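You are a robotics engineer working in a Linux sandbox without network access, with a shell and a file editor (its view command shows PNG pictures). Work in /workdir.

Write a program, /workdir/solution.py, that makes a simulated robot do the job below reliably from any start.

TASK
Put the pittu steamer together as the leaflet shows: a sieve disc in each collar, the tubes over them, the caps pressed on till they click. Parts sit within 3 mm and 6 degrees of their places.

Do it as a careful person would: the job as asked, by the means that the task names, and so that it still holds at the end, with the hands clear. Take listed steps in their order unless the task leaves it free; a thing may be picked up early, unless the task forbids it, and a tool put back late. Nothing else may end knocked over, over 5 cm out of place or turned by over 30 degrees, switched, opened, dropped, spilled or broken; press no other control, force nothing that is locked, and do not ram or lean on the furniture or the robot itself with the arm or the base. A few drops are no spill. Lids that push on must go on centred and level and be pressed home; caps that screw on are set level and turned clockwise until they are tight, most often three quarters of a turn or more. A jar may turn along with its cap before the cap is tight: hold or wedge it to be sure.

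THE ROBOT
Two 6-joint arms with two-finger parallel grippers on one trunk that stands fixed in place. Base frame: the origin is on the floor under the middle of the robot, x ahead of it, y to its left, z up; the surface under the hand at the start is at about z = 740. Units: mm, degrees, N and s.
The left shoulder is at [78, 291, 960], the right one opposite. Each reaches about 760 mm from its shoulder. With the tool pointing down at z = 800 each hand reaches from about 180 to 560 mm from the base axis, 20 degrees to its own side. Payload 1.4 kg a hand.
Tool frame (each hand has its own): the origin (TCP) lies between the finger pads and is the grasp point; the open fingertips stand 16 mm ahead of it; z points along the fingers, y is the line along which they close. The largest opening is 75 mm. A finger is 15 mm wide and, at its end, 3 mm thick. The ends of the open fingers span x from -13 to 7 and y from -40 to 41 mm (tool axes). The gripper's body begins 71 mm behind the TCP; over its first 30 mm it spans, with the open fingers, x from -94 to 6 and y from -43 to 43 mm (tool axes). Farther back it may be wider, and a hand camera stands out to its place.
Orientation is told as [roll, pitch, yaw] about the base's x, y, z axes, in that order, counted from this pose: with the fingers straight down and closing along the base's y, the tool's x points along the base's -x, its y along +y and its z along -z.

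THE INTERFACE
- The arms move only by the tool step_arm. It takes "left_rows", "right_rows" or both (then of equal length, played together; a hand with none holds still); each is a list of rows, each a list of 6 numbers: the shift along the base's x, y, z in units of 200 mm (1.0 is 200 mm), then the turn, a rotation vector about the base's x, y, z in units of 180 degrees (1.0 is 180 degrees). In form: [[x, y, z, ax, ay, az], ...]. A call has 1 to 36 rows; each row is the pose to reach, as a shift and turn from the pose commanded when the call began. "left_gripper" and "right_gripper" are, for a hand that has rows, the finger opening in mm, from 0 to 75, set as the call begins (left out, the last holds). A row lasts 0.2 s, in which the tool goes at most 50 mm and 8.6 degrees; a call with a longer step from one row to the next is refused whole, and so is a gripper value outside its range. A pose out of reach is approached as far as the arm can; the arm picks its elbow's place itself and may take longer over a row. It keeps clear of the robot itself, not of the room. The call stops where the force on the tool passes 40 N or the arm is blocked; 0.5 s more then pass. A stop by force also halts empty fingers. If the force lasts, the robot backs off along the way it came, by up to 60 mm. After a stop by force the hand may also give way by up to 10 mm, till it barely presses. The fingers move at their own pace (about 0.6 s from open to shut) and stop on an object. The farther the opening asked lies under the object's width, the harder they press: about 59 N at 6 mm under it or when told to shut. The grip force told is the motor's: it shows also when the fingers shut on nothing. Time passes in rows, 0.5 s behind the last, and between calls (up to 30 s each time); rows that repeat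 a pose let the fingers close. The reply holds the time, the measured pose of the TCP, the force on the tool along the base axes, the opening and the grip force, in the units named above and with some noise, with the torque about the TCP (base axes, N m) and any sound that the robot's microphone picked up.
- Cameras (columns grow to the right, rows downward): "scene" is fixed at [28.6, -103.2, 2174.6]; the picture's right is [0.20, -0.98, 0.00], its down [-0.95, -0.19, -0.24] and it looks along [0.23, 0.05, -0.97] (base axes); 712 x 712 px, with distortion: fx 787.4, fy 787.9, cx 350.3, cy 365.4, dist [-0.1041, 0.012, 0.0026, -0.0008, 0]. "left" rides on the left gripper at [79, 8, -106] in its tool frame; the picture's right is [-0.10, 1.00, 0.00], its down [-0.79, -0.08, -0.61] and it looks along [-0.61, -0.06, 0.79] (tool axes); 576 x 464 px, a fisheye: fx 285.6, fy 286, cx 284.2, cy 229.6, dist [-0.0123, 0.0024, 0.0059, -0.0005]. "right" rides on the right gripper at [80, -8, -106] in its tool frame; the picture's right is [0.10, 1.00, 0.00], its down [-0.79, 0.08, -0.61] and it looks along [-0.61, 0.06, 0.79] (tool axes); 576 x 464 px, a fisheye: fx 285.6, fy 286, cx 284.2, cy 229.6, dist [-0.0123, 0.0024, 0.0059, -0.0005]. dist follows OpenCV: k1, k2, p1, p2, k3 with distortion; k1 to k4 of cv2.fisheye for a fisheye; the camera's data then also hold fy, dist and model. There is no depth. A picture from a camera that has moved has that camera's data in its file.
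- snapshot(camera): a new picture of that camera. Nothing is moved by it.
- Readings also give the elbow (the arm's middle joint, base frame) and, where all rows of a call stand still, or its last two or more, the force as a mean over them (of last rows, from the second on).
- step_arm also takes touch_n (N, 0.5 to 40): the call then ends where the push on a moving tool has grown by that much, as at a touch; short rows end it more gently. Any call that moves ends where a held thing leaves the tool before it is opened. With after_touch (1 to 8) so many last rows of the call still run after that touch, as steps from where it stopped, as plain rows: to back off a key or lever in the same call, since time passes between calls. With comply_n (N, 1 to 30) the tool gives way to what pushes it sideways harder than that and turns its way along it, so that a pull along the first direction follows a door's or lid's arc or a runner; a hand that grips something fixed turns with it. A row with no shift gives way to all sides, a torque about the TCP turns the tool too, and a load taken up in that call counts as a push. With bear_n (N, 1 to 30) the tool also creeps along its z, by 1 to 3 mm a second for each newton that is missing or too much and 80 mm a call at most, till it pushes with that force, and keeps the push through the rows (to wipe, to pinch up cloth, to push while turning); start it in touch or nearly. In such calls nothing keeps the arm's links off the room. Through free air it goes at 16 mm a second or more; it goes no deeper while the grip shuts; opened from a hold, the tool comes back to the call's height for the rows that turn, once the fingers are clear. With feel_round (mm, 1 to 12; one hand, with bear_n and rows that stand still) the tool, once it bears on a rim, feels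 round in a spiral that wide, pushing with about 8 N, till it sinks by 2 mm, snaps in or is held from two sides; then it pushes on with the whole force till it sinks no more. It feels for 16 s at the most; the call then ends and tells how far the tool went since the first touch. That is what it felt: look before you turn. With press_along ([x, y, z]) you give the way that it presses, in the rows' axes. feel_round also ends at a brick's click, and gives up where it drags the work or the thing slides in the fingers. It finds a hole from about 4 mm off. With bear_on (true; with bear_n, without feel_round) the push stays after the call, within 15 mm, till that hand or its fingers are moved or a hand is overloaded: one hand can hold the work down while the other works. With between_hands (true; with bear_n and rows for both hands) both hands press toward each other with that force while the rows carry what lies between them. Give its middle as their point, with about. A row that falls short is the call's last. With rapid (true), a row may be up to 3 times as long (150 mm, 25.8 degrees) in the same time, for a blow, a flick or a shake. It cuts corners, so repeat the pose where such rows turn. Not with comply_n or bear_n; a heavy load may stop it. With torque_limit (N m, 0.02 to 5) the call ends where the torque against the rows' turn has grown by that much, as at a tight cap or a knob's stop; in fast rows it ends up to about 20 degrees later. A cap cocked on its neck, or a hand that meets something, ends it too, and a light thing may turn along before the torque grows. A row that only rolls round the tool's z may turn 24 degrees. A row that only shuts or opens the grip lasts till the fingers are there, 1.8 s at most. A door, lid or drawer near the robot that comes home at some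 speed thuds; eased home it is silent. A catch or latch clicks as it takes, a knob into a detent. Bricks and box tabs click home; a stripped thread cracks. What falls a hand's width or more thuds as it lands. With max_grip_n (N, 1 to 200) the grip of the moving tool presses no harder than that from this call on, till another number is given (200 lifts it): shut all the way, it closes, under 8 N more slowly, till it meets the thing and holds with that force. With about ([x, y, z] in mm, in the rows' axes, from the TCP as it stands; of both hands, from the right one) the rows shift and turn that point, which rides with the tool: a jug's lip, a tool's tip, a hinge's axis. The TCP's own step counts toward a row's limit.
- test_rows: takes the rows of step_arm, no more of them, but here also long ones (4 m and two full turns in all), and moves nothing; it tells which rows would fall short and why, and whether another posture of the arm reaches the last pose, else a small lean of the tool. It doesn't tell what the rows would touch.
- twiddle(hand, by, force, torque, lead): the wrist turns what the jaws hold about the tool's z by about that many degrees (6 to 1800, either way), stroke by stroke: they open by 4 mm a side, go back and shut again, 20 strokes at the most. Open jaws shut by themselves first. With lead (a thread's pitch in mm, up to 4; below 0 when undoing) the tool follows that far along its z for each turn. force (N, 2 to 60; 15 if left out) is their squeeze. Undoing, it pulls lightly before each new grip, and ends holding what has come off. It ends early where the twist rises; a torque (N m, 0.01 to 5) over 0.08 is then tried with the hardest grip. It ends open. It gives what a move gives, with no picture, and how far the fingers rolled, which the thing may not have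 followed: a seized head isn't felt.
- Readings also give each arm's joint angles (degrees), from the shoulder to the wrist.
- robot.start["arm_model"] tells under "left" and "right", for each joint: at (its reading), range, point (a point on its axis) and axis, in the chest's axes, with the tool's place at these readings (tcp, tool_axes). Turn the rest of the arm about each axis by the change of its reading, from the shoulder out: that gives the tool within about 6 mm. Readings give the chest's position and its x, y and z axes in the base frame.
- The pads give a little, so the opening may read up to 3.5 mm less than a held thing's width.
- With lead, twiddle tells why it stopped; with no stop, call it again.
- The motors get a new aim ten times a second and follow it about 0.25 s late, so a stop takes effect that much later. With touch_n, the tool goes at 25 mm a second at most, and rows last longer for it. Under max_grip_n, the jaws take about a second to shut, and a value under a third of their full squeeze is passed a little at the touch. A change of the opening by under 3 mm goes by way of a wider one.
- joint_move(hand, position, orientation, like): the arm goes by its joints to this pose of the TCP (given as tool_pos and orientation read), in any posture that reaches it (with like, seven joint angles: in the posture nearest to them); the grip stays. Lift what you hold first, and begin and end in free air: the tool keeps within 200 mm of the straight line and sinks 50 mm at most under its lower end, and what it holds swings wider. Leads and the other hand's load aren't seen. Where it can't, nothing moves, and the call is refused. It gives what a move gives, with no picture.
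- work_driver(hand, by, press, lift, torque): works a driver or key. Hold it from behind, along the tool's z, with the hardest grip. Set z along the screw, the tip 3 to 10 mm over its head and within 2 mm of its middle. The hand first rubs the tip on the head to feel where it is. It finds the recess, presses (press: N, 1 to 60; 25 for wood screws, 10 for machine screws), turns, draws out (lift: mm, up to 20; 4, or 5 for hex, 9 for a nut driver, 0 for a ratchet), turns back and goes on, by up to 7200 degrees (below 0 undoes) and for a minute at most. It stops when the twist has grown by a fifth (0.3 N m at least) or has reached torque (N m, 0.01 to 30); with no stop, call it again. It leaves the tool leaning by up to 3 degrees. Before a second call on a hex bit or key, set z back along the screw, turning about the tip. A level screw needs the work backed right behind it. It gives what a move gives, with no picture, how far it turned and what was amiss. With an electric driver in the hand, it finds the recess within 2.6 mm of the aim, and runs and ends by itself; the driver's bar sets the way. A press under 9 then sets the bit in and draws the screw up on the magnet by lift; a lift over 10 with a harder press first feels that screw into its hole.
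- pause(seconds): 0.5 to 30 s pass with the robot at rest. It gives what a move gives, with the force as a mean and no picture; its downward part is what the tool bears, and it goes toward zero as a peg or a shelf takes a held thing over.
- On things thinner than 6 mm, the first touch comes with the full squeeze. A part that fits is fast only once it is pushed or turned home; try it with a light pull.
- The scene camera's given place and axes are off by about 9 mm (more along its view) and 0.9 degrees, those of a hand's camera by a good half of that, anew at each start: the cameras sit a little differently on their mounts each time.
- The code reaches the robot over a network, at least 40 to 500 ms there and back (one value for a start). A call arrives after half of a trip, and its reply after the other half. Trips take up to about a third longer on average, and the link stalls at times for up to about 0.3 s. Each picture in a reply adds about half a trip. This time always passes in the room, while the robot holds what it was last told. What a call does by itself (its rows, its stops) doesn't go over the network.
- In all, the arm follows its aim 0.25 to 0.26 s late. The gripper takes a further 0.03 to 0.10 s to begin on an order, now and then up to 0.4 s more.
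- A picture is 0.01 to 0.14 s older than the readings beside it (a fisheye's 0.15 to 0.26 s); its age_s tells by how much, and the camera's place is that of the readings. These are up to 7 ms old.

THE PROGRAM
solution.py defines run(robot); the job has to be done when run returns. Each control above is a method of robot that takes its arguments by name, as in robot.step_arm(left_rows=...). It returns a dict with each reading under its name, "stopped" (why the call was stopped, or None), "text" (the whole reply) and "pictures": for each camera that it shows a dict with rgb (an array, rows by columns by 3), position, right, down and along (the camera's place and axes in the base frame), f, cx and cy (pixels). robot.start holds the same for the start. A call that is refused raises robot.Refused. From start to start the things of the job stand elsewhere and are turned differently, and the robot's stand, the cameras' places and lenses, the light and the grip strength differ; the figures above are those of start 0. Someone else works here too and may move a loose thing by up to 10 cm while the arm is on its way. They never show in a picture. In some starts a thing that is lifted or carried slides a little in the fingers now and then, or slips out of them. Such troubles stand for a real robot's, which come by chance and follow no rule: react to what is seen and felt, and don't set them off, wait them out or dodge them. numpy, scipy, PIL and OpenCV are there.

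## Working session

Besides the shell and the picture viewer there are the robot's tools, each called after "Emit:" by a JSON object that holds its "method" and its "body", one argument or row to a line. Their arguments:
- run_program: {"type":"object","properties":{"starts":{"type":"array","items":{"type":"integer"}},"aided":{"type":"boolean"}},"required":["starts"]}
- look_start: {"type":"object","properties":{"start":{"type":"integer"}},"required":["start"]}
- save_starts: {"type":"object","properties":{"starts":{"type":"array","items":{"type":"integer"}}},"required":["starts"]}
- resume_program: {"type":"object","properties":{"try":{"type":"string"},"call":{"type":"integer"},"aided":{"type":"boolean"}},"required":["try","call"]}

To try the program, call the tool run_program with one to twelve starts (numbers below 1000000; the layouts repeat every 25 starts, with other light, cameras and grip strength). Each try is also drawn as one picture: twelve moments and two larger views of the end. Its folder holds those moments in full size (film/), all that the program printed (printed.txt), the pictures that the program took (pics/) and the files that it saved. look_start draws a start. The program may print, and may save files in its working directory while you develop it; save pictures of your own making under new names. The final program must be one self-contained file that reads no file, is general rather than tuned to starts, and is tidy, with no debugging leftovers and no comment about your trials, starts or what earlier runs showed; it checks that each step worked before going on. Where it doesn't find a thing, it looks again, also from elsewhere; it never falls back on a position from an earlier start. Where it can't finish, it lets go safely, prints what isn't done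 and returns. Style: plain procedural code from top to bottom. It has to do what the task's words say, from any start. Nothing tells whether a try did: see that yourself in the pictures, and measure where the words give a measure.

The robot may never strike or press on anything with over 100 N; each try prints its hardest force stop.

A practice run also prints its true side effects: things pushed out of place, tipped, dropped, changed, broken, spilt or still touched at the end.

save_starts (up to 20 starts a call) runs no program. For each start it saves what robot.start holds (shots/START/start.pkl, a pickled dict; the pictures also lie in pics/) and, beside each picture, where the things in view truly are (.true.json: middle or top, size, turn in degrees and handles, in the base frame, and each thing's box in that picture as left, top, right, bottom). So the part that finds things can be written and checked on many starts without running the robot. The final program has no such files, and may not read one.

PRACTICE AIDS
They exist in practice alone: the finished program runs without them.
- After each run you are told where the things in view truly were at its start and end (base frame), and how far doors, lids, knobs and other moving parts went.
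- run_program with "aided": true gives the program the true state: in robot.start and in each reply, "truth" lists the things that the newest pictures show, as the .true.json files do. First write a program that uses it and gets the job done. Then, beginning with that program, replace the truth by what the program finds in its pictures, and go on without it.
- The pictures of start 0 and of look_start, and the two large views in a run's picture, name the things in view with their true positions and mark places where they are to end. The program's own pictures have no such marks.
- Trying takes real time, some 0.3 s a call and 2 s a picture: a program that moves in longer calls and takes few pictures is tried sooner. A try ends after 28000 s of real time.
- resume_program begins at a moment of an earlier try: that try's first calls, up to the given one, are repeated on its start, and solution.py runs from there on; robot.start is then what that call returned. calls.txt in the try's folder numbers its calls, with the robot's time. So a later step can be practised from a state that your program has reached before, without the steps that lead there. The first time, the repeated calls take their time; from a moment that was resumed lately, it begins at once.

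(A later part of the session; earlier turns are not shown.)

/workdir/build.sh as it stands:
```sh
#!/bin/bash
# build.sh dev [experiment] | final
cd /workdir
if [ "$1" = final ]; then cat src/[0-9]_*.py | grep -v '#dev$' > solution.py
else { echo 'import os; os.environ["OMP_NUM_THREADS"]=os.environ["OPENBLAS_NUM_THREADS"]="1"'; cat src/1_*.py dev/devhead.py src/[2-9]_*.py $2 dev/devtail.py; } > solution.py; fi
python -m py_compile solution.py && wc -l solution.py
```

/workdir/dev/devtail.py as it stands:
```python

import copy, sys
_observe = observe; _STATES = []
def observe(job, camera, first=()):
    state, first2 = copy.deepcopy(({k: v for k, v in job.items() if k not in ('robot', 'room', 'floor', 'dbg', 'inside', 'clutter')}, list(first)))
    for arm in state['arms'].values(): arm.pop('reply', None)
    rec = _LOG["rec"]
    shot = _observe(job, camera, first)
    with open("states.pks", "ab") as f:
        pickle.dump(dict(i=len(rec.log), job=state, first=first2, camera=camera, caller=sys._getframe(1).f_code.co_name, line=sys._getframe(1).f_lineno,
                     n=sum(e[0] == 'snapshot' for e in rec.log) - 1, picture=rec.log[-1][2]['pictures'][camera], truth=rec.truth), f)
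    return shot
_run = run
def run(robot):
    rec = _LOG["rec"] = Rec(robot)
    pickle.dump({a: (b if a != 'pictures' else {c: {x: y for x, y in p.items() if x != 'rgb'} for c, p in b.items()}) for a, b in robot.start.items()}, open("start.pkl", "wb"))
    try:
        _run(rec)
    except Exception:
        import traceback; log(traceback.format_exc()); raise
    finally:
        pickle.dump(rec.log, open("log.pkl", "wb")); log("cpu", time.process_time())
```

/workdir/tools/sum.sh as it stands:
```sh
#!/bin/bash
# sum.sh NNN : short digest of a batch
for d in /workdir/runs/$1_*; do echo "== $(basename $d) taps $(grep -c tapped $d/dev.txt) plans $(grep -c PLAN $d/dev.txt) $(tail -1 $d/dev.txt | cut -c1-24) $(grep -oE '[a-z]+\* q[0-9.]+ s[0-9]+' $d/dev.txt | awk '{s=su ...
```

Emit:
{"method": "run_program", "body": {
  "starts": [1017,2019,3002,4008,5010,6011,7014,8015,9018,10021,11023,12024]
}}

```text
start 1017: the program ran to its end; ended at 716 s after 294 calls; force stops 0; side effects: none; picture: runs/028_start1017/film.png
truly, at the start (base frame, mm): steamer pot middle [489.0, -82.0, 781.0], turned -96.0 degrees; three-collar lid middle [577.0, 195.0, 753.0], turned -89.0 degrees; sieve disc middle [442.0, 216.0, 751.0], turned 108.0 degrees; steaming tube middle [515.0, -396.0, 802.0], turned -168.0 degrees; sieve disc middle [334.0, 237.0, 751.0], turned -62.0 degrees; steaming tube middle [650.0, -394.0, 802.0], turned -74.0 degrees; sieve disc middle [429.0, 313.0, 751.0], turned -17.0 degrees; steaming tube middle [321.0, -250.0, 802.0], turned 154.0 degrees; tube cap middle [420.0, -305.0, 755.0], turned 85.0 degrees; tube cap middle [527.0, -309.0, 755.0], turned 178.0 degrees; tube cap middle [406.0, -418.0, 755.0], turned -70.0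 degrees
truly, at the end (base frame, mm): steamer pot middle [397.0, -73.0, 781.0], turned -88.0 degrees; three-collar lid middle [397.0, -73.0, 827.0], turned -108.0 degrees; sieve disc middle [358.0, -108.0, 846.0], turned 66.0 degrees; steaming tube middle [447.0, -90.0, 887.0], turned -128.0 degrees; steaming tube middle [359.0, -108.0, 887.0], turned -32.0 degrees; steaming tube middle [387.0, -23.0, 887.0], turned 174.0 degrees; tube cap middle [387.0, -23.0, 953.0], turned 125.0 degrees; tube cap middle [447.0, -90.0, 953.0], turned -153.0 degrees; tube cap middle [359.0, -108.0, 953.0], turned -16.0 degrees
The steamer is put together.

start 2019: the program ran to its end; ended at 780 s after 313 calls; force stops 0; side effects: none; picture: runs/028_start2019/film.png
truly, at the start (base frame, mm): steamer pot middle [553.0, -152.0, 781.0], turned 168.0 degrees; three-collar lid middle [539.0, 113.0, 753.0], turned -76.0 degrees; sieve disc middle [388.0, 22.0, 751.0], turned 171.0 degrees; steaming tube middle [641.0, -312.0, 802.0], turned -85.0 degrees; sieve disc middle [353.0, -99.0, 751.0], turned -96.0 degrees; steaming tube middle [679.0, -428.0, 802.0], turned 166.0 degrees; sieve disc middle [358.0, 203.0, 751.0], turned 9.0 degrees; steaming tube middle [549.0, -455.0, 802.0], turned -113.0 degrees; tube cap middle [331.0, -217.0, 755.0], turned 108.0 degrees; tube cap middle [486.0, -324.0, 755.0], turned 115.0 degrees; tube cap middle [371.0, -524.0, 755.0], turned 44.0 degrees
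truly, at the end (base frame, mm): steamer pot middle [416.0, -103.0, 781.0], turned 179.0 degrees; three-collar lid middle [416.0, -104.0, 827.0], turned -109.0 degrees; sieve disc middle [377.0, -139.0, 846.0], turned -162.0 degrees; steaming tube middle [406.0, -53.0, 887.0], turned -48.0 degrees; sieve disc middle [465.0, -121.0, 846.0], turned -106.0 degrees; steaming tube middle [377.0, -138.0, 887.0], turned -156.0 degrees; sieve disc middle [406.0, -53.0, 846.0], turned -18.0 degrees; steaming tube middle [465.0, -121.0, 887.0], turned -72.0 degrees; tube cap middle [377.0, -138.0, 953.0], turned 53.0 degrees; tube cap middle [465.0, -121.0, 953.0], turned 142.0 degrees; tube cap middle [406.0, -53.0, 953.0], turned 115.0 degrees
The steamer is put together.

start 3002: the program ran to its end; ended at 824 s after 303 calls; force stops 0; side effects: none; picture: runs/028_start3002/film.png
truly, at the start (base frame, mm): steamer pot middle [543.0, 6.0, 781.0], turned -80.0 degrees; three-collar lid middle [521.0, 387.0, 753.0], turned -6.0 degrees; sieve disc middle [376.0, 355.0, 751.0], turned 170.0 degrees; steaming tube middle [570.0, -198.0, 802.0], turned -41.0 degrees; sieve disc middle [358.0, 463.0, 751.0], turned -177.0 degrees; steaming tube middle [527.0, -304.0, 802.0], turned 63.0 degrees; sieve disc middle [600.0, 164.0, 751.0], turned 99.0 degrees; steaming tube middle [739.0, -294.0, 802.0], turned -38.0 degrees; tube cap middle [322.0, 92.0, 755.0], turned 38.0 degrees; tube cap middle [446.0, -155.0, 755.0], turned -7.0 degrees; tube cap middle [316.0, -205.0, 755.0], turned 153.0 degrees; stove wick middle [360.0, -574.0, 774.0], turned -90.0 degrees; stove wick middle [400.0, -574.0, 774.0], turned -90.0 degrees; wide pierced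 sleeve middle [495.0, -495.0, 778.0], turned -90.0 degrees; stove wick middle [360.0, -610.0, 774.0], turned -90.0 degrees; stove wick middle [400.0, -610.0, 774.0], turned -90.0 degrees
truly, at the end (base frame, mm): steamer pot middle [404.0, -21.0, 781.0], turned -56.0 degrees; three-collar lid middle [404.0, -22.0, 827.0], turned -43.0 degrees; steaming tube middle [418.0, -72.0, 887.0], turned 20.0 degrees; steaming tube middle [439.0, 17.0, 887.0], turned 103.0 degrees; steaming tube middle [353.0, -10.0, 887.0], turned -65.0 degrees; tube cap middle [439.0, 17.0, 953.0], turned 60.0 degrees; tube cap middle [353.0, -10.0, 953.0], turned 17.0 degrees; tube cap middle [418.0, -72.0, 953.0], turned 144.0 degrees; stove wick middle [360.0, -574.0, 774.0], turned -90.0 degrees; stove wick middle [400.0, -574.0, 774.0], turned -90.0 degrees; wide pierced sleeve middle [495.0, -495.0, 778.0], turned -90.0 degrees; stove wick middle [360.0, -610.0, 774.0], turned -90.0 degrees; stove wick middle [400.0, -610.0, 774.0], turned -90.0 degrees; wick block middle [380.0, -610.0, 753.0], turned -90.0 degrees; stove wick middle [360.0, -646.0, 774.0], turned -90.0 degrees; stove wick middle [400.0, -646.0, 774.0], turned -90.0 degrees
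The steamer is put together.

start 4008: the program ran to its end; ended at 703 s after 295 calls; force stops 0; side effects: none; picture: runs/028_start4008/film.png
truly, at the start (base frame, mm): steamer pot middle [512.0, -11.0, 781.0], turned -102.0 degrees; three-collar lid middle [515.0, 257.0, 753.0], turned -77.0 degrees; sieve disc middle [306.0, 195.0, 751.0], turned -118.0 degrees; steaming tube middle [565.0, -180.0, 802.0], turned -103.0 degrees; sieve disc middle [327.0, 366.0, 751.0], turned 11.0 degrees; steaming tube middle [590.0, -294.0, 802.0], turned -105.0 degrees; sieve disc middle [314.0, 118.0, 751.0], turned 162.0 degrees; steaming tube middle [528.0, -409.0, 802.0], turned 155.0 degrees; tube cap middle [310.0, -242.0, 755.0], turned -9.0 degrees; tube cap middle [342.0, -155.0, 755.0], turned -98.0 degrees; tube cap middle [401.0, -276.0, 755.0], turned -110.0 degrees
truly, at the end (base frame, mm): steamer pot middle [400.0, -28.0, 781.0], turned -94.0 degrees; three-collar lid middle [399.0, -28.0, 827.0], turned -105.0 degrees; steaming tube middle [385.0, 22.0, 887.0], turned -71.0 degrees; steaming tube middle [362.0, -65.0, 887.0], turned -68.0 degrees; steaming tube middle [449.0, -42.0, 887.0], turned -158.0 degrees; tube cap middle [385.0, 22.0, 953.0], turned 16.0 degrees; tube cap middle [362.0, -65.0, 953.0], turned -128.0 degrees; tube cap middle [449.0, -42.0, 953.0], turned -81.0 degrees; wide pierced sleeve middle [445.0, -545.0, 778.0], turned -90.0 degrees; stove wick middle [310.0, -624.0, 774.0], turned -90.0 degrees; stove wick middle [350.0, -624.0, 774.0], turned -90.0 degrees; stove wick middle [310.0, -660.0, 774.0], turned -90.0 degrees; stove wick middle [350.0, -660.0, 774.0], turned -90.0 degrees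; wick block middle [330.0, -660.0, 753.0], turned -90.0 degrees
The steamer is put together.

start 5010: the program ran to its end; ended at 806 s after 324 calls; force stops 0; side effects: none; picture: runs/028_start5010/film.png
truly, at the start (base frame, mm): steamer pot middle [558.0, 19.0, 781.0], turned -86.0 degrees; three-collar lid middle [529.0, 258.0, 753.0], turned -174.0 degrees; sieve disc middle [376.0, 99.0, 751.0], turned -55.0 degrees; steaming tube middle [605.0, -351.0, 802.0], turned -128.0 degrees; sieve disc middle [371.0, 188.0, 751.0], turned 83.0 degrees; steaming tube middle [610.0, -132.0, 802.0], turned 100.0 degrees; sieve disc middle [381.0, 5.0, 751.0], turned -5.0 degrees; steaming tube middle [440.0, -275.0, 802.0], turned 113.0 degrees; tube cap middle [373.0, -103.0, 755.0], turned -110.0 degrees; tube cap middle [482.0, -173.0, 755.0], turned -99.0 degrees; tube cap middle [359.0, -419.0, 755.0], turned 8.0 degrees
truly, at the end (base frame, mm): steamer pot middle [471.0, -2.0, 781.0], turned -75.0 degrees; three-collar lid middle [471.0, -3.0, 827.0], turned 123.0 degrees; steaming tube middle [518.0, -26.0, 887.0], turned -73.0 degrees; steaming tube middle [427.0, -32.0, 887.0], turned 113.0 degrees; sieve disc middle [428.0, -31.0, 846.0], turned -4.0 degrees; steaming tube middle [467.0, 49.0, 887.0], turned 148.0 degrees; tube cap middle [467.0, 49.0, 953.0], turned -101.0 degrees; tube cap middle [518.0, -26.0, 953.0], turned -81.0 degrees; tube cap middle [427.0, -32.0, 953.0], turned 66.0 degrees; stove wick middle [360.0, -624.0, 774.0], turned -90.0 degrees; wide pierced sleeve middle [495.0, -545.0, 778.0], turned -90.0 degrees; stove wick middle [400.0, -624.0, 774.0], turned -90.0 degrees; stove wick middle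 [360.0, -660.0, 774.0], turned -90.0 degrees; stove wick middle [400.0, -660.0, 774.0], turned -90.0 degrees
The steamer is put together.

start 6011: the program ran to its end; ended at 816 s after 317 calls; force stops 0; side effects: none; picture: runs/028_start6011/film.png
truly, at the start (base frame, mm): steamer pot middle [552.0, 19.0, 781.0], turned 92.0 degrees; three-collar lid middle [565.0, 247.0, 753.0], turned 94.0 degrees; sieve disc middle [360.0, 187.0, 751.0], turned 103.0 degrees; steaming tube middle [370.0, 94.0, 802.0], turned -108.0 degrees; sieve disc middle [383.0, 322.0, 751.0], turned -65.0 degrees; steaming tube middle [497.0, -210.0, 802.0], turned -35.0 degrees; sieve disc middle [428.0, 392.0, 751.0], turned 154.0 degrees; steaming tube middle [373.0, 2.0, 802.0], turned 104.0 degrees; tube cap middle [669.0, -133.0, 755.0], turned -97.0 degrees; tube cap middle [708.0, -234.0, 755.0], turned 167.0 degrees; tube cap middle [384.0, -370.0, 755.0], turned -22.0 degrees; stove wick middle [360.0, -574.0, 774.0], turned -90.0 degrees; stove wick middle [400.0, -574.0, 774.0], turned -90.0 degrees; stove wick middle [360.0, -610.0, 774.0], turned -90.0 degrees; stove wick middle [400.0, -610.0, 774.0], turned -90.0 degrees; wide pierced sleeve middle [495.0, -495.0, 778.0], turned -90.0 degrees
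truly, at the end (base frame, mm): steamer pot middle [406.0, -44.0, 781.0], turned 76.0 degrees; three-collar lid middle [406.0, -45.0, 827.0], turned 75.0 degrees; steaming tube middle [357.0, -32.0, 887.0], turned -123.0 degrees; steaming tube middle [420.0, -95.0, 887.0], turned 23.0 degrees; steaming tube middle [442.0, -8.0, 887.0], turned 57.0 degrees; tube cap middle [420.0, -95.0, 953.0], turned -83.0 degrees; tube cap middle [357.0, -32.0, 953.0], turned -157.0 degrees; tube cap middle [442.0, -8.0, 953.0], turned 28.0 degrees; stove wick middle [360.0, -574.0, 774.0], turned -90.0 degrees; stove wick middle [400.0, -574.0, 774.0], turned -90.0 degrees; wide pierced sleeve middle [495.0, -495.0, 778.0], turned -90.0 degrees; stove wick middle [360.0, -610.0, 774.0], turned -90.0 degrees; stove wick middle [400.0, -610.0, 774.0], turned -90.0 degrees; wick block middle [380.0, -610.0, 753.0], turned -90.0 degrees; stove wick middle [360.0, -646.0, 774.0], turned -90.0 degrees; stove wick middle [400.0, -646.0, 774.0], turned -90.0 degrees
The steamer is put together.

start 7014: the program ran to its end; ended at 800 s after 333 calls; force stops 0; side effects: none; picture: runs/028_start7014/film.png
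truly, at the start (base frame, mm): steamer pot middle [629.0, 14.0, 781.0], turned -96.0 degrees; three-collar lid middle [652.0, 247.0, 753.0], turned -2.0 degrees; sieve disc middle [437.0, -281.0, 751.0], turned 172.0 degrees; steaming tube middle [639.0, -260.0, 802.0], turned 57.0 degrees; sieve disc middle [494.0, 213.0, 751.0], turned -169.0 degrees; steaming tube middle [775.0, -295.0, 802.0], turned -36.0 degrees; sieve disc middle [473.0, 299.0, 751.0], turned -146.0 degrees; steaming tube middle [528.0, -322.0, 802.0], turned 173.0 degrees; tube cap middle [447.0, -20.0, 755.0], turned 19.0 degrees; tube cap middle [488.0, -171.0, 755.0], turned -41.0 degrees; tube cap middle [435.0, -363.0, 755.0], turned -158.0 degrees; stove wick middle [460.0, -624.0, 774.0], turned -90.0 degrees; stove wick middle [460.0, -660.0, 774.0], turned -90.0 degrees; stove wick middle [500.0, -624.0, 774.0], turned -90.0 degrees; stove wick middle [460.0, -696.0, 774.0], turned -90.0 degrees; wick block middle [480.0, -660.0, 753.0], turned -90.0 degrees
truly, at the end (base frame, mm): steamer pot middle [496.0, -30.0, 781.0], turned -89.0 degrees; three-collar lid middle [497.0, -30.0, 827.0], turned -39.0 degrees; steaming tube middle [516.0, -79.0, 887.0], turned 98.0 degrees; steaming tube middle [445.0, -23.0, 887.0], turned -38.0 degrees; steaming tube middle [529.0, 10.0, 887.0], turned -151.0 degrees; tube cap middle [445.0, -23.0, 953.0], turned 19.0 degrees; tube cap middle [529.0, 10.0, 953.0], turned -24.0 degrees; tube cap middle [516.0, -79.0, 953.0], turned -123.0 degrees; stove wick middle [460.0, -624.0, 774.0], turned -90.0 degrees
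The steamer is put together.

start 8015: the program ran to its end; ended at 724 s after 298 calls; force stops 0; side effects: none; picture: runs/028_start8015/film.png
truly, at the start (base frame, mm): steamer pot middle [541.0, 58.0, 781.0], turned -7.0 degrees; three-collar lid middle [575.0, 404.0, 753.0], turned -180.0 degrees; sieve disc middle [468.0, 221.0, 751.0], turned 48.0 degrees; steaming tube middle [614.0, -133.0, 802.0], turned -98.0 degrees; sieve disc middle [403.0, 449.0, 751.0], turned -58.0 degrees; steaming tube middle [551.0, -234.0, 802.0], turned 22.0 degrees; sieve disc middle [350.0, 197.0, 751.0], turned -60.0 degrees; steaming tube middle [510.0, -124.0, 802.0], turned 101.0 degrees; tube cap middle [334.0, -14.0, 755.0], turned 1.0 degrees; tube cap middle [352.0, -114.0, 755.0], turned 33.0 degrees; tube cap middle [435.0, -238.0, 755.0], turned -120.0 degrees; stove wick middle [360.0, -574.0, 774.0], turned -90.0 degrees; stove wick middle [400.0, -574.0, 774.0], turned -90.0 degrees; stove wick middle [360.0, -610.0, 774.0], turned -90.0 degrees; wide pierced sleeve middle [495.0, -495.0, 778.0], turned -90.0 degrees; stove wick middle [400.0, -610.0, 774.0], turned -90.0 degrees
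truly, at the end (base frame, mm): steamer pot middle [406.0, 21.0, 781.0], turned -19.0 degrees; three-collar lid middle [406.0, 20.0, 827.0], turned 141.0 degrees; sieve disc middle [373.0, -20.0, 846.0], turned 13.0 degrees; steaming tube middle [374.0, -20.0, 887.0], turned -73.0 degrees; sieve disc middle [457.0, 12.0, 846.0], turned -118.0 degrees; steaming tube middle [457.0, 12.0, 887.0], turned 53.0 degrees; sieve disc middle [387.0, 68.0, 846.0], turned -76.0 degrees; steaming tube middle [388.0, 68.0, 887.0], turned 127.0 degrees; tube cap middle [457.0, 12.0, 953.0], turned -7.0 degrees; tube cap middle [374.0, -20.0, 953.0], turned 2.0 degrees; tube cap middle [388.0, 68.0, 953.0], turned -81.0 degrees; stove wick middle [360.0, -574.0, 774.0], turned -90.0 degrees; stove wick middle [400.0, -574.0, 774.0], turned -90.0 degrees; wide pierced sleeve middle [495.0, -495.0, 778.0], turned -90.0 degrees; stove wick middle [360.0, -610.0, 774.0], turned -90.0 degrees; stove wick middle [400.0, -610.0, 774.0], turned -90.0 degrees
The steamer is put together.

start 9018: the program ran to its end; ended at 818 s after 350 calls; force stops 0; side effects: none; picture: runs/028_start9018/film.png
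truly, at the start (base frame, mm): steamer pot middle [625.0, -85.0, 781.0], turned 89.0 degrees; three-collar lid middle [581.0, 196.0, 753.0], turned -81.0 degrees; sieve disc middle [396.0, -296.0, 751.0], turned 91.0 degrees; steaming tube middle [520.0, -283.0, 802.0], turned -157.0 degrees; sieve disc middle [398.0, 316.0, 751.0], turned -88.0 degrees; steaming tube middle [762.0, -379.0, 802.0], turned 0.0 degrees; sieve disc middle [486.0, 10.0, 751.0], turned -91.0 degrees; steaming tube middle [577.0, -473.0, 802.0], turned 173.0 degrees; tube cap middle [463.0, -88.0, 755.0], turned -111.0 degrees; tube cap middle [371.0, -84.0, 755.0], turned -73.0 degrees; tube cap middle [471.0, -424.0, 755.0], turned 122.0 degrees; stove wick middle [410.0, -724.0, 774.0], turned -90.0 degrees; stove wick middle [450.0, -724.0, 774.0], turned -90.0 degrees; stove wick middle [410.0, -760.0, 774.0], turned -90.0 degrees; stove wick middle [450.0, -760.0, 774.0], turned -90.0 degrees; wick block middle [430.0, -760.0, 753.0], turned -90.0 degrees
truly, at the end (base frame, mm): steamer pot middle [448.0, -35.0, 781.0], turned 86.0 degrees; three-collar lid middle [449.0, -35.0, 827.0], turned -101.0 degrees; sieve disc middle [500.0, -46.0, 846.0], turned 121.0 degrees; steaming tube middle [500.0, -45.0, 887.0], turned -129.0 degrees; sieve disc middle [432.0, 15.0, 846.0], turned -128.0 degrees; steaming tube middle [415.0, -74.0, 887.0], turned 59.0 degrees; sieve disc middle [415.0, -75.0, 846.0], turned -103.0 degrees; steaming tube middle [432.0, 13.0, 887.0], turned -128.0 degrees; tube cap middle [432.0, 13.0, 953.0], turned -98.0 degrees; tube cap middle [415.0, -74.0, 953.0], turned -42.0 degrees; tube cap middle [500.0, -45.0, 953.0], turned 169.0 degrees
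The steamer is put together.

start 10021: the program ran to its end; ended at 801 s after 334 calls; force stops 0; side effects: none; picture: runs/028_start10021/film.png
truly, at the start (base frame, mm): steamer pot middle [556.0, 62.0, 781.0], turned -91.0 degrees; three-collar lid middle [555.0, 328.0, 753.0], turned -85.0 degrees; sieve disc middle [323.0, 342.0, 751.0], turned 3.0 degrees; steaming tube middle [608.0, -202.0, 802.0], turned 135.0 degrees; sieve disc middle [347.0, -6.0, 751.0], turned 153.0 degrees; steaming tube middle [754.0, -252.0, 802.0], turned -174.0 degrees; sieve disc middle [406.0, 361.0, 751.0], turned 152.0 degrees; steaming tube middle [473.0, -230.0, 802.0], turned 92.0 degrees; tube cap middle [364.0, -168.0, 755.0], turned -41.0 degrees; tube cap middle [369.0, 193.0, 755.0], turned 49.0 degrees; tube cap middle [549.0, -88.0, 755.0], turned 79.0 degrees; stove wick middle [360.0, -574.0, 774.0], turned -90.0 degrees; stove wick middle [400.0, -574.0, 774.0], turned -90.0 degrees; stove wick middle [360.0, -610.0, 774.0], turned -90.0 degrees; wide pierced sleeve middle [495.0, -495.0, 778.0], turned -90.0 degrees; stove wick middle [400.0, -610.0, 774.0], turned -90.0 degrees
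truly, at the end (base frame, mm): steamer pot middle [406.0, 3.0, 781.0], turned -106.0 degrees; three-collar lid middle [406.0, 3.0, 827.0], turned -101.0 degrees; steaming tube middle [389.0, 52.0, 887.0], turned -179.0 degrees; steaming tube middle [373.0, -37.0, 887.0], turned -176.0 degrees; steaming tube middle [457.0, -7.0, 887.0], turned 119.0 degrees; tube cap middle [457.0, -7.0, 953.0], turned -28.0 degrees; tube cap middle [389.0, 52.0, 953.0], turned 30.0 degrees; tube cap middle [373.0, -37.0, 953.0], turned 96.0 degrees; stove wick middle [360.0, -574.0, 774.0], turned -90.0 degrees; stove wick middle [400.0, -574.0, 774.0], turned -90.0 degrees; wide pierced sleeve middle [495.0, -495.0, 778.0], turned -90.0 degrees; stove wick middle [360.0, -610.0, 774.0], turned -90.0 degrees; stove wick middle [400.0, -610.0, 774.0], turned -90.0 degrees; wick block middle [380.0, -610.0, 753.0], turned -90.0 degrees; stove wick middle [360.0, -646.0, 774.0], turned -90.0 degrees; stove wick middle [400.0, -646.0, 774.0], turned -90.0 degrees
The steamer is put together.

start 11023: the program ran to its end; ended at 732 s after 291 calls; force stops 0; side effects: none; picture: runs/028_start11023/film.png
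truly, at the start (base frame, mm): steamer pot middle [515.0, 66.0, 781.0], turned -91.0 degrees; three-collar lid middle [513.0, 324.0, 753.0], turned 166.0 degrees; sieve disc middle [321.0, -9.0, 751.0], turned 117.0 degrees; steaming tube middle [523.0, -130.0, 802.0], turned -42.0 degrees; sieve disc middle [329.0, 360.0, 751.0], turned -38.0 degrees; steaming tube middle [620.0, -220.0, 802.0], turned -82.0 degrees; sieve disc middle [304.0, 187.0, 751.0], turned 158.0 degrees; steaming tube middle [323.0, -399.0, 802.0], turned 159.0 degrees; tube cap middle [409.0, -123.0, 755.0], turned 172.0 degrees; tube cap middle [390.0, -253.0, 755.0], turned 83.0 degrees; tube cap middle [572.0, -344.0, 755.0], turned -25.0 degrees; stove wick middle [310.0, -574.0, 774.0], turned -90.0 degrees; stove wick middle [350.0, -574.0, 774.0], turned -90.0 degrees; stove wick middle [310.0, -610.0, 774.0], turned -90.0 degrees; wide pierced sleeve middle [445.0, -495.0, 778.0], turned -90.0 degrees; stove wick middle [350.0, -610.0, 774.0], turned -90.0 degrees
truly, at the end (base frame, mm): steamer pot middle [447.0, 20.0, 781.0], turned -102.0 degrees; three-collar lid middle [447.0, 19.0, 827.0], turned 144.0 degrees; sieve disc middle [417.0, -22.0, 846.0], turned 99.0 degrees; steaming tube middle [426.0, 66.0, 887.0], turned -16.0 degrees; sieve disc middle [426.0, 66.0, 846.0], turned -103.0 degrees; steaming tube middle [498.0, 13.0, 887.0], turned -55.0 degrees; sieve disc middle [499.0, 14.0, 846.0], turned 130.0 degrees; steaming tube middle [417.0, -24.0, 887.0], turned -79.0 degrees; tube cap middle [417.0, -24.0, 953.0], turned -177.0 degrees; tube cap middle [426.0, 66.0, 953.0], turned 120.0 degrees; tube cap middle [498.0, 13.0, 953.0], turned 15.0 degrees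; stove wick middle [310.0, -574.0, 774.0], turned -90.0 degrees; wide pierced sleeve middle [445.0, -495.0, 778.0], turned -90.0 degrees; stove wick middle [350.0, -574.0, 774.0], turned -90.0 degrees; stove wick middle [310.0, -610.0, 774.0], turned -90.0 degrees; stove wick middle [350.0, -610.0, 774.0], turned -90.0 degrees
The steamer is put together.

start 12024: the program ran to its end; ended at 800 s after 323 calls; force stops 0; side effects: none; picture: runs/028_start12024/film.png
truly, at the start (base frame, mm): steamer pot middle [576.0, -57.0, 781.0], turned 179.0 degrees; three-collar lid middle [556.0, 261.0, 753.0], turned -84.0 degrees; sieve disc middle [352.0, 356.0, 751.0], turned 89.0 degrees; steaming tube middle [505.0, -422.0, 802.0], turned 101.0 degrees; sieve disc middle [605.0, 112.0, 751.0], turned 92.0 degrees; steaming tube middle [730.0, -357.0, 802.0], turned 10.0 degrees; sieve disc middle [406.0, -8.0, 751.0], turned 144.0 degrees; steaming tube middle [584.0, -324.0, 802.0], turned 150.0 degrees; tube cap middle [411.0, -334.0, 755.0], turned 170.0 degrees; tube cap middle [498.0, -226.0, 755.0], turned -91.0 degrees; tube cap middle [366.0, -132.0, 755.0], turned 135.0 degrees; stove wick middle [360.0, -624.0, 774.0], turned -90.0 degrees; stove wick middle [400.0, -624.0, 774.0], turned -90.0 degrees; stove wick middle [360.0, -660.0, 774.0], turned -90.0 degrees; stove wick middle [400.0, -660.0, 774.0], turned -90.0 degrees; wide pierced sleeve middle [495.0, -545.0, 778.0], turned -90.0 degrees
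truly, at the end (base frame, mm): steamer pot middle [399.0, 6.0, 781.0], turned 177.0 degrees; three-collar lid middle [399.0, 7.0, 827.0], turned -99.0 degrees; sieve disc middle [450.0, -1.0, 846.0], turned 40.0 degrees; steaming tube middle [450.0, -1.0, 887.0], turned 154.0 degrees; sieve disc middle [380.0, 54.0, 846.0], turned 74.0 degrees; steaming tube middle [366.0, -34.0, 887.0], turned 56.0 degrees; sieve disc middle [366.0, -33.0, 846.0], turned 139.0 degrees; steaming tube middle [380.0, 55.0, 887.0], turned -159.0 degrees; tube cap middle [450.0, -1.0, 953.0], turned -147.0 degrees; tube cap middle [380.0, 55.0, 953.0], turned -52.0 degrees; tube cap middle [366.0, -34.0, 953.0], turned 106.0 degrees; stove wick middle [360.0, -624.0, 774.0], turned -90.0 degrees; wide pierced sleeve middle [495.0, -545.0, 778.0], turned -90.0 degrees; stove wick middle [400.0, -624.0, 774.0], turned -90.0 degrees; stove wick middle [360.0, -660.0, 774.0], turned -90.0 degrees; stove wick middle [400.0, -660.0, 774.0], turned -90.0 degrees
The steamer is put together.
```

```bash
cd /workdir; tools/sum.sh 028 | cut -c1-170; cp versions/v027_final.py solution.py; for d in runs/026_* runs/028_*; do echo -n "$(grep -c 'pushed.*True' $d/dev.txt) "; done; echo
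```

```text
== 028_start10021 taps 10 plans 13 [334 801] cpu 64.2034739 tube*s96 
== 028_start1017 taps 10 plans 12 [294 716] cpu 57.1479324 
[268 655] FAILED cap
== 028_start11023 taps 10 plans 12 [291 731] cpu 62.3386549 pot*s349 
[122 299] FAILED disc
== 028_start12024 taps 10 plans 13 [323 800] cpu 59.9743605 lid*s162 
== 028_start2019 taps 13 plans 12 [313 780] cpu 64.3019318 
== 028_start3002 taps 11 plans 12 [303 824] cpu 62.1963521 
== 028_start4008 taps 10 plans 11 [295 703] cpu 56.1906364 
== 028_start5010 taps 10 plans 14 [324 805] cpu 65.8328470 tube*s439 
[67 164]   GIVENUP lid [529.86 254.46 740.12]
[67 164] FAILED lid
[247 615] STOPPED stopped in row 17 (right hand): the held thing left the tool; the commanded pose is now the measured one t: 615.
[248 616]   LOST from the hand cap 0.0
[248 616] FAILED cap
== 028_start6011 taps 10 plans 13 [317 815] cpu 64.2167997 
[93 236]   GIVENUP disc [384.16 320.72 740.  ]
[93 236] FAILED disc
== 028_start7014 taps 10 plans 14 [333 800] cpu 64.3711003 
[49 116] FAILED pot
== 028_start8015 taps 10 plans 12 [298 724] cpu 58.5778743 
== 028_start9018 taps 10 plans 15 [350 818] cpu 69.2197790 
[29 65]   GIVENUP cap [370.85 -88.24 740.  ]
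[29 65] FAILED cap
3 3 3 3 3 3 3 3 3 3 3 3 3 3 3 3 3 3 3 3 3 3 3 3 
```

```bash
cd /workdir; ./build.sh dev
```

```text
2133 solution.py
```

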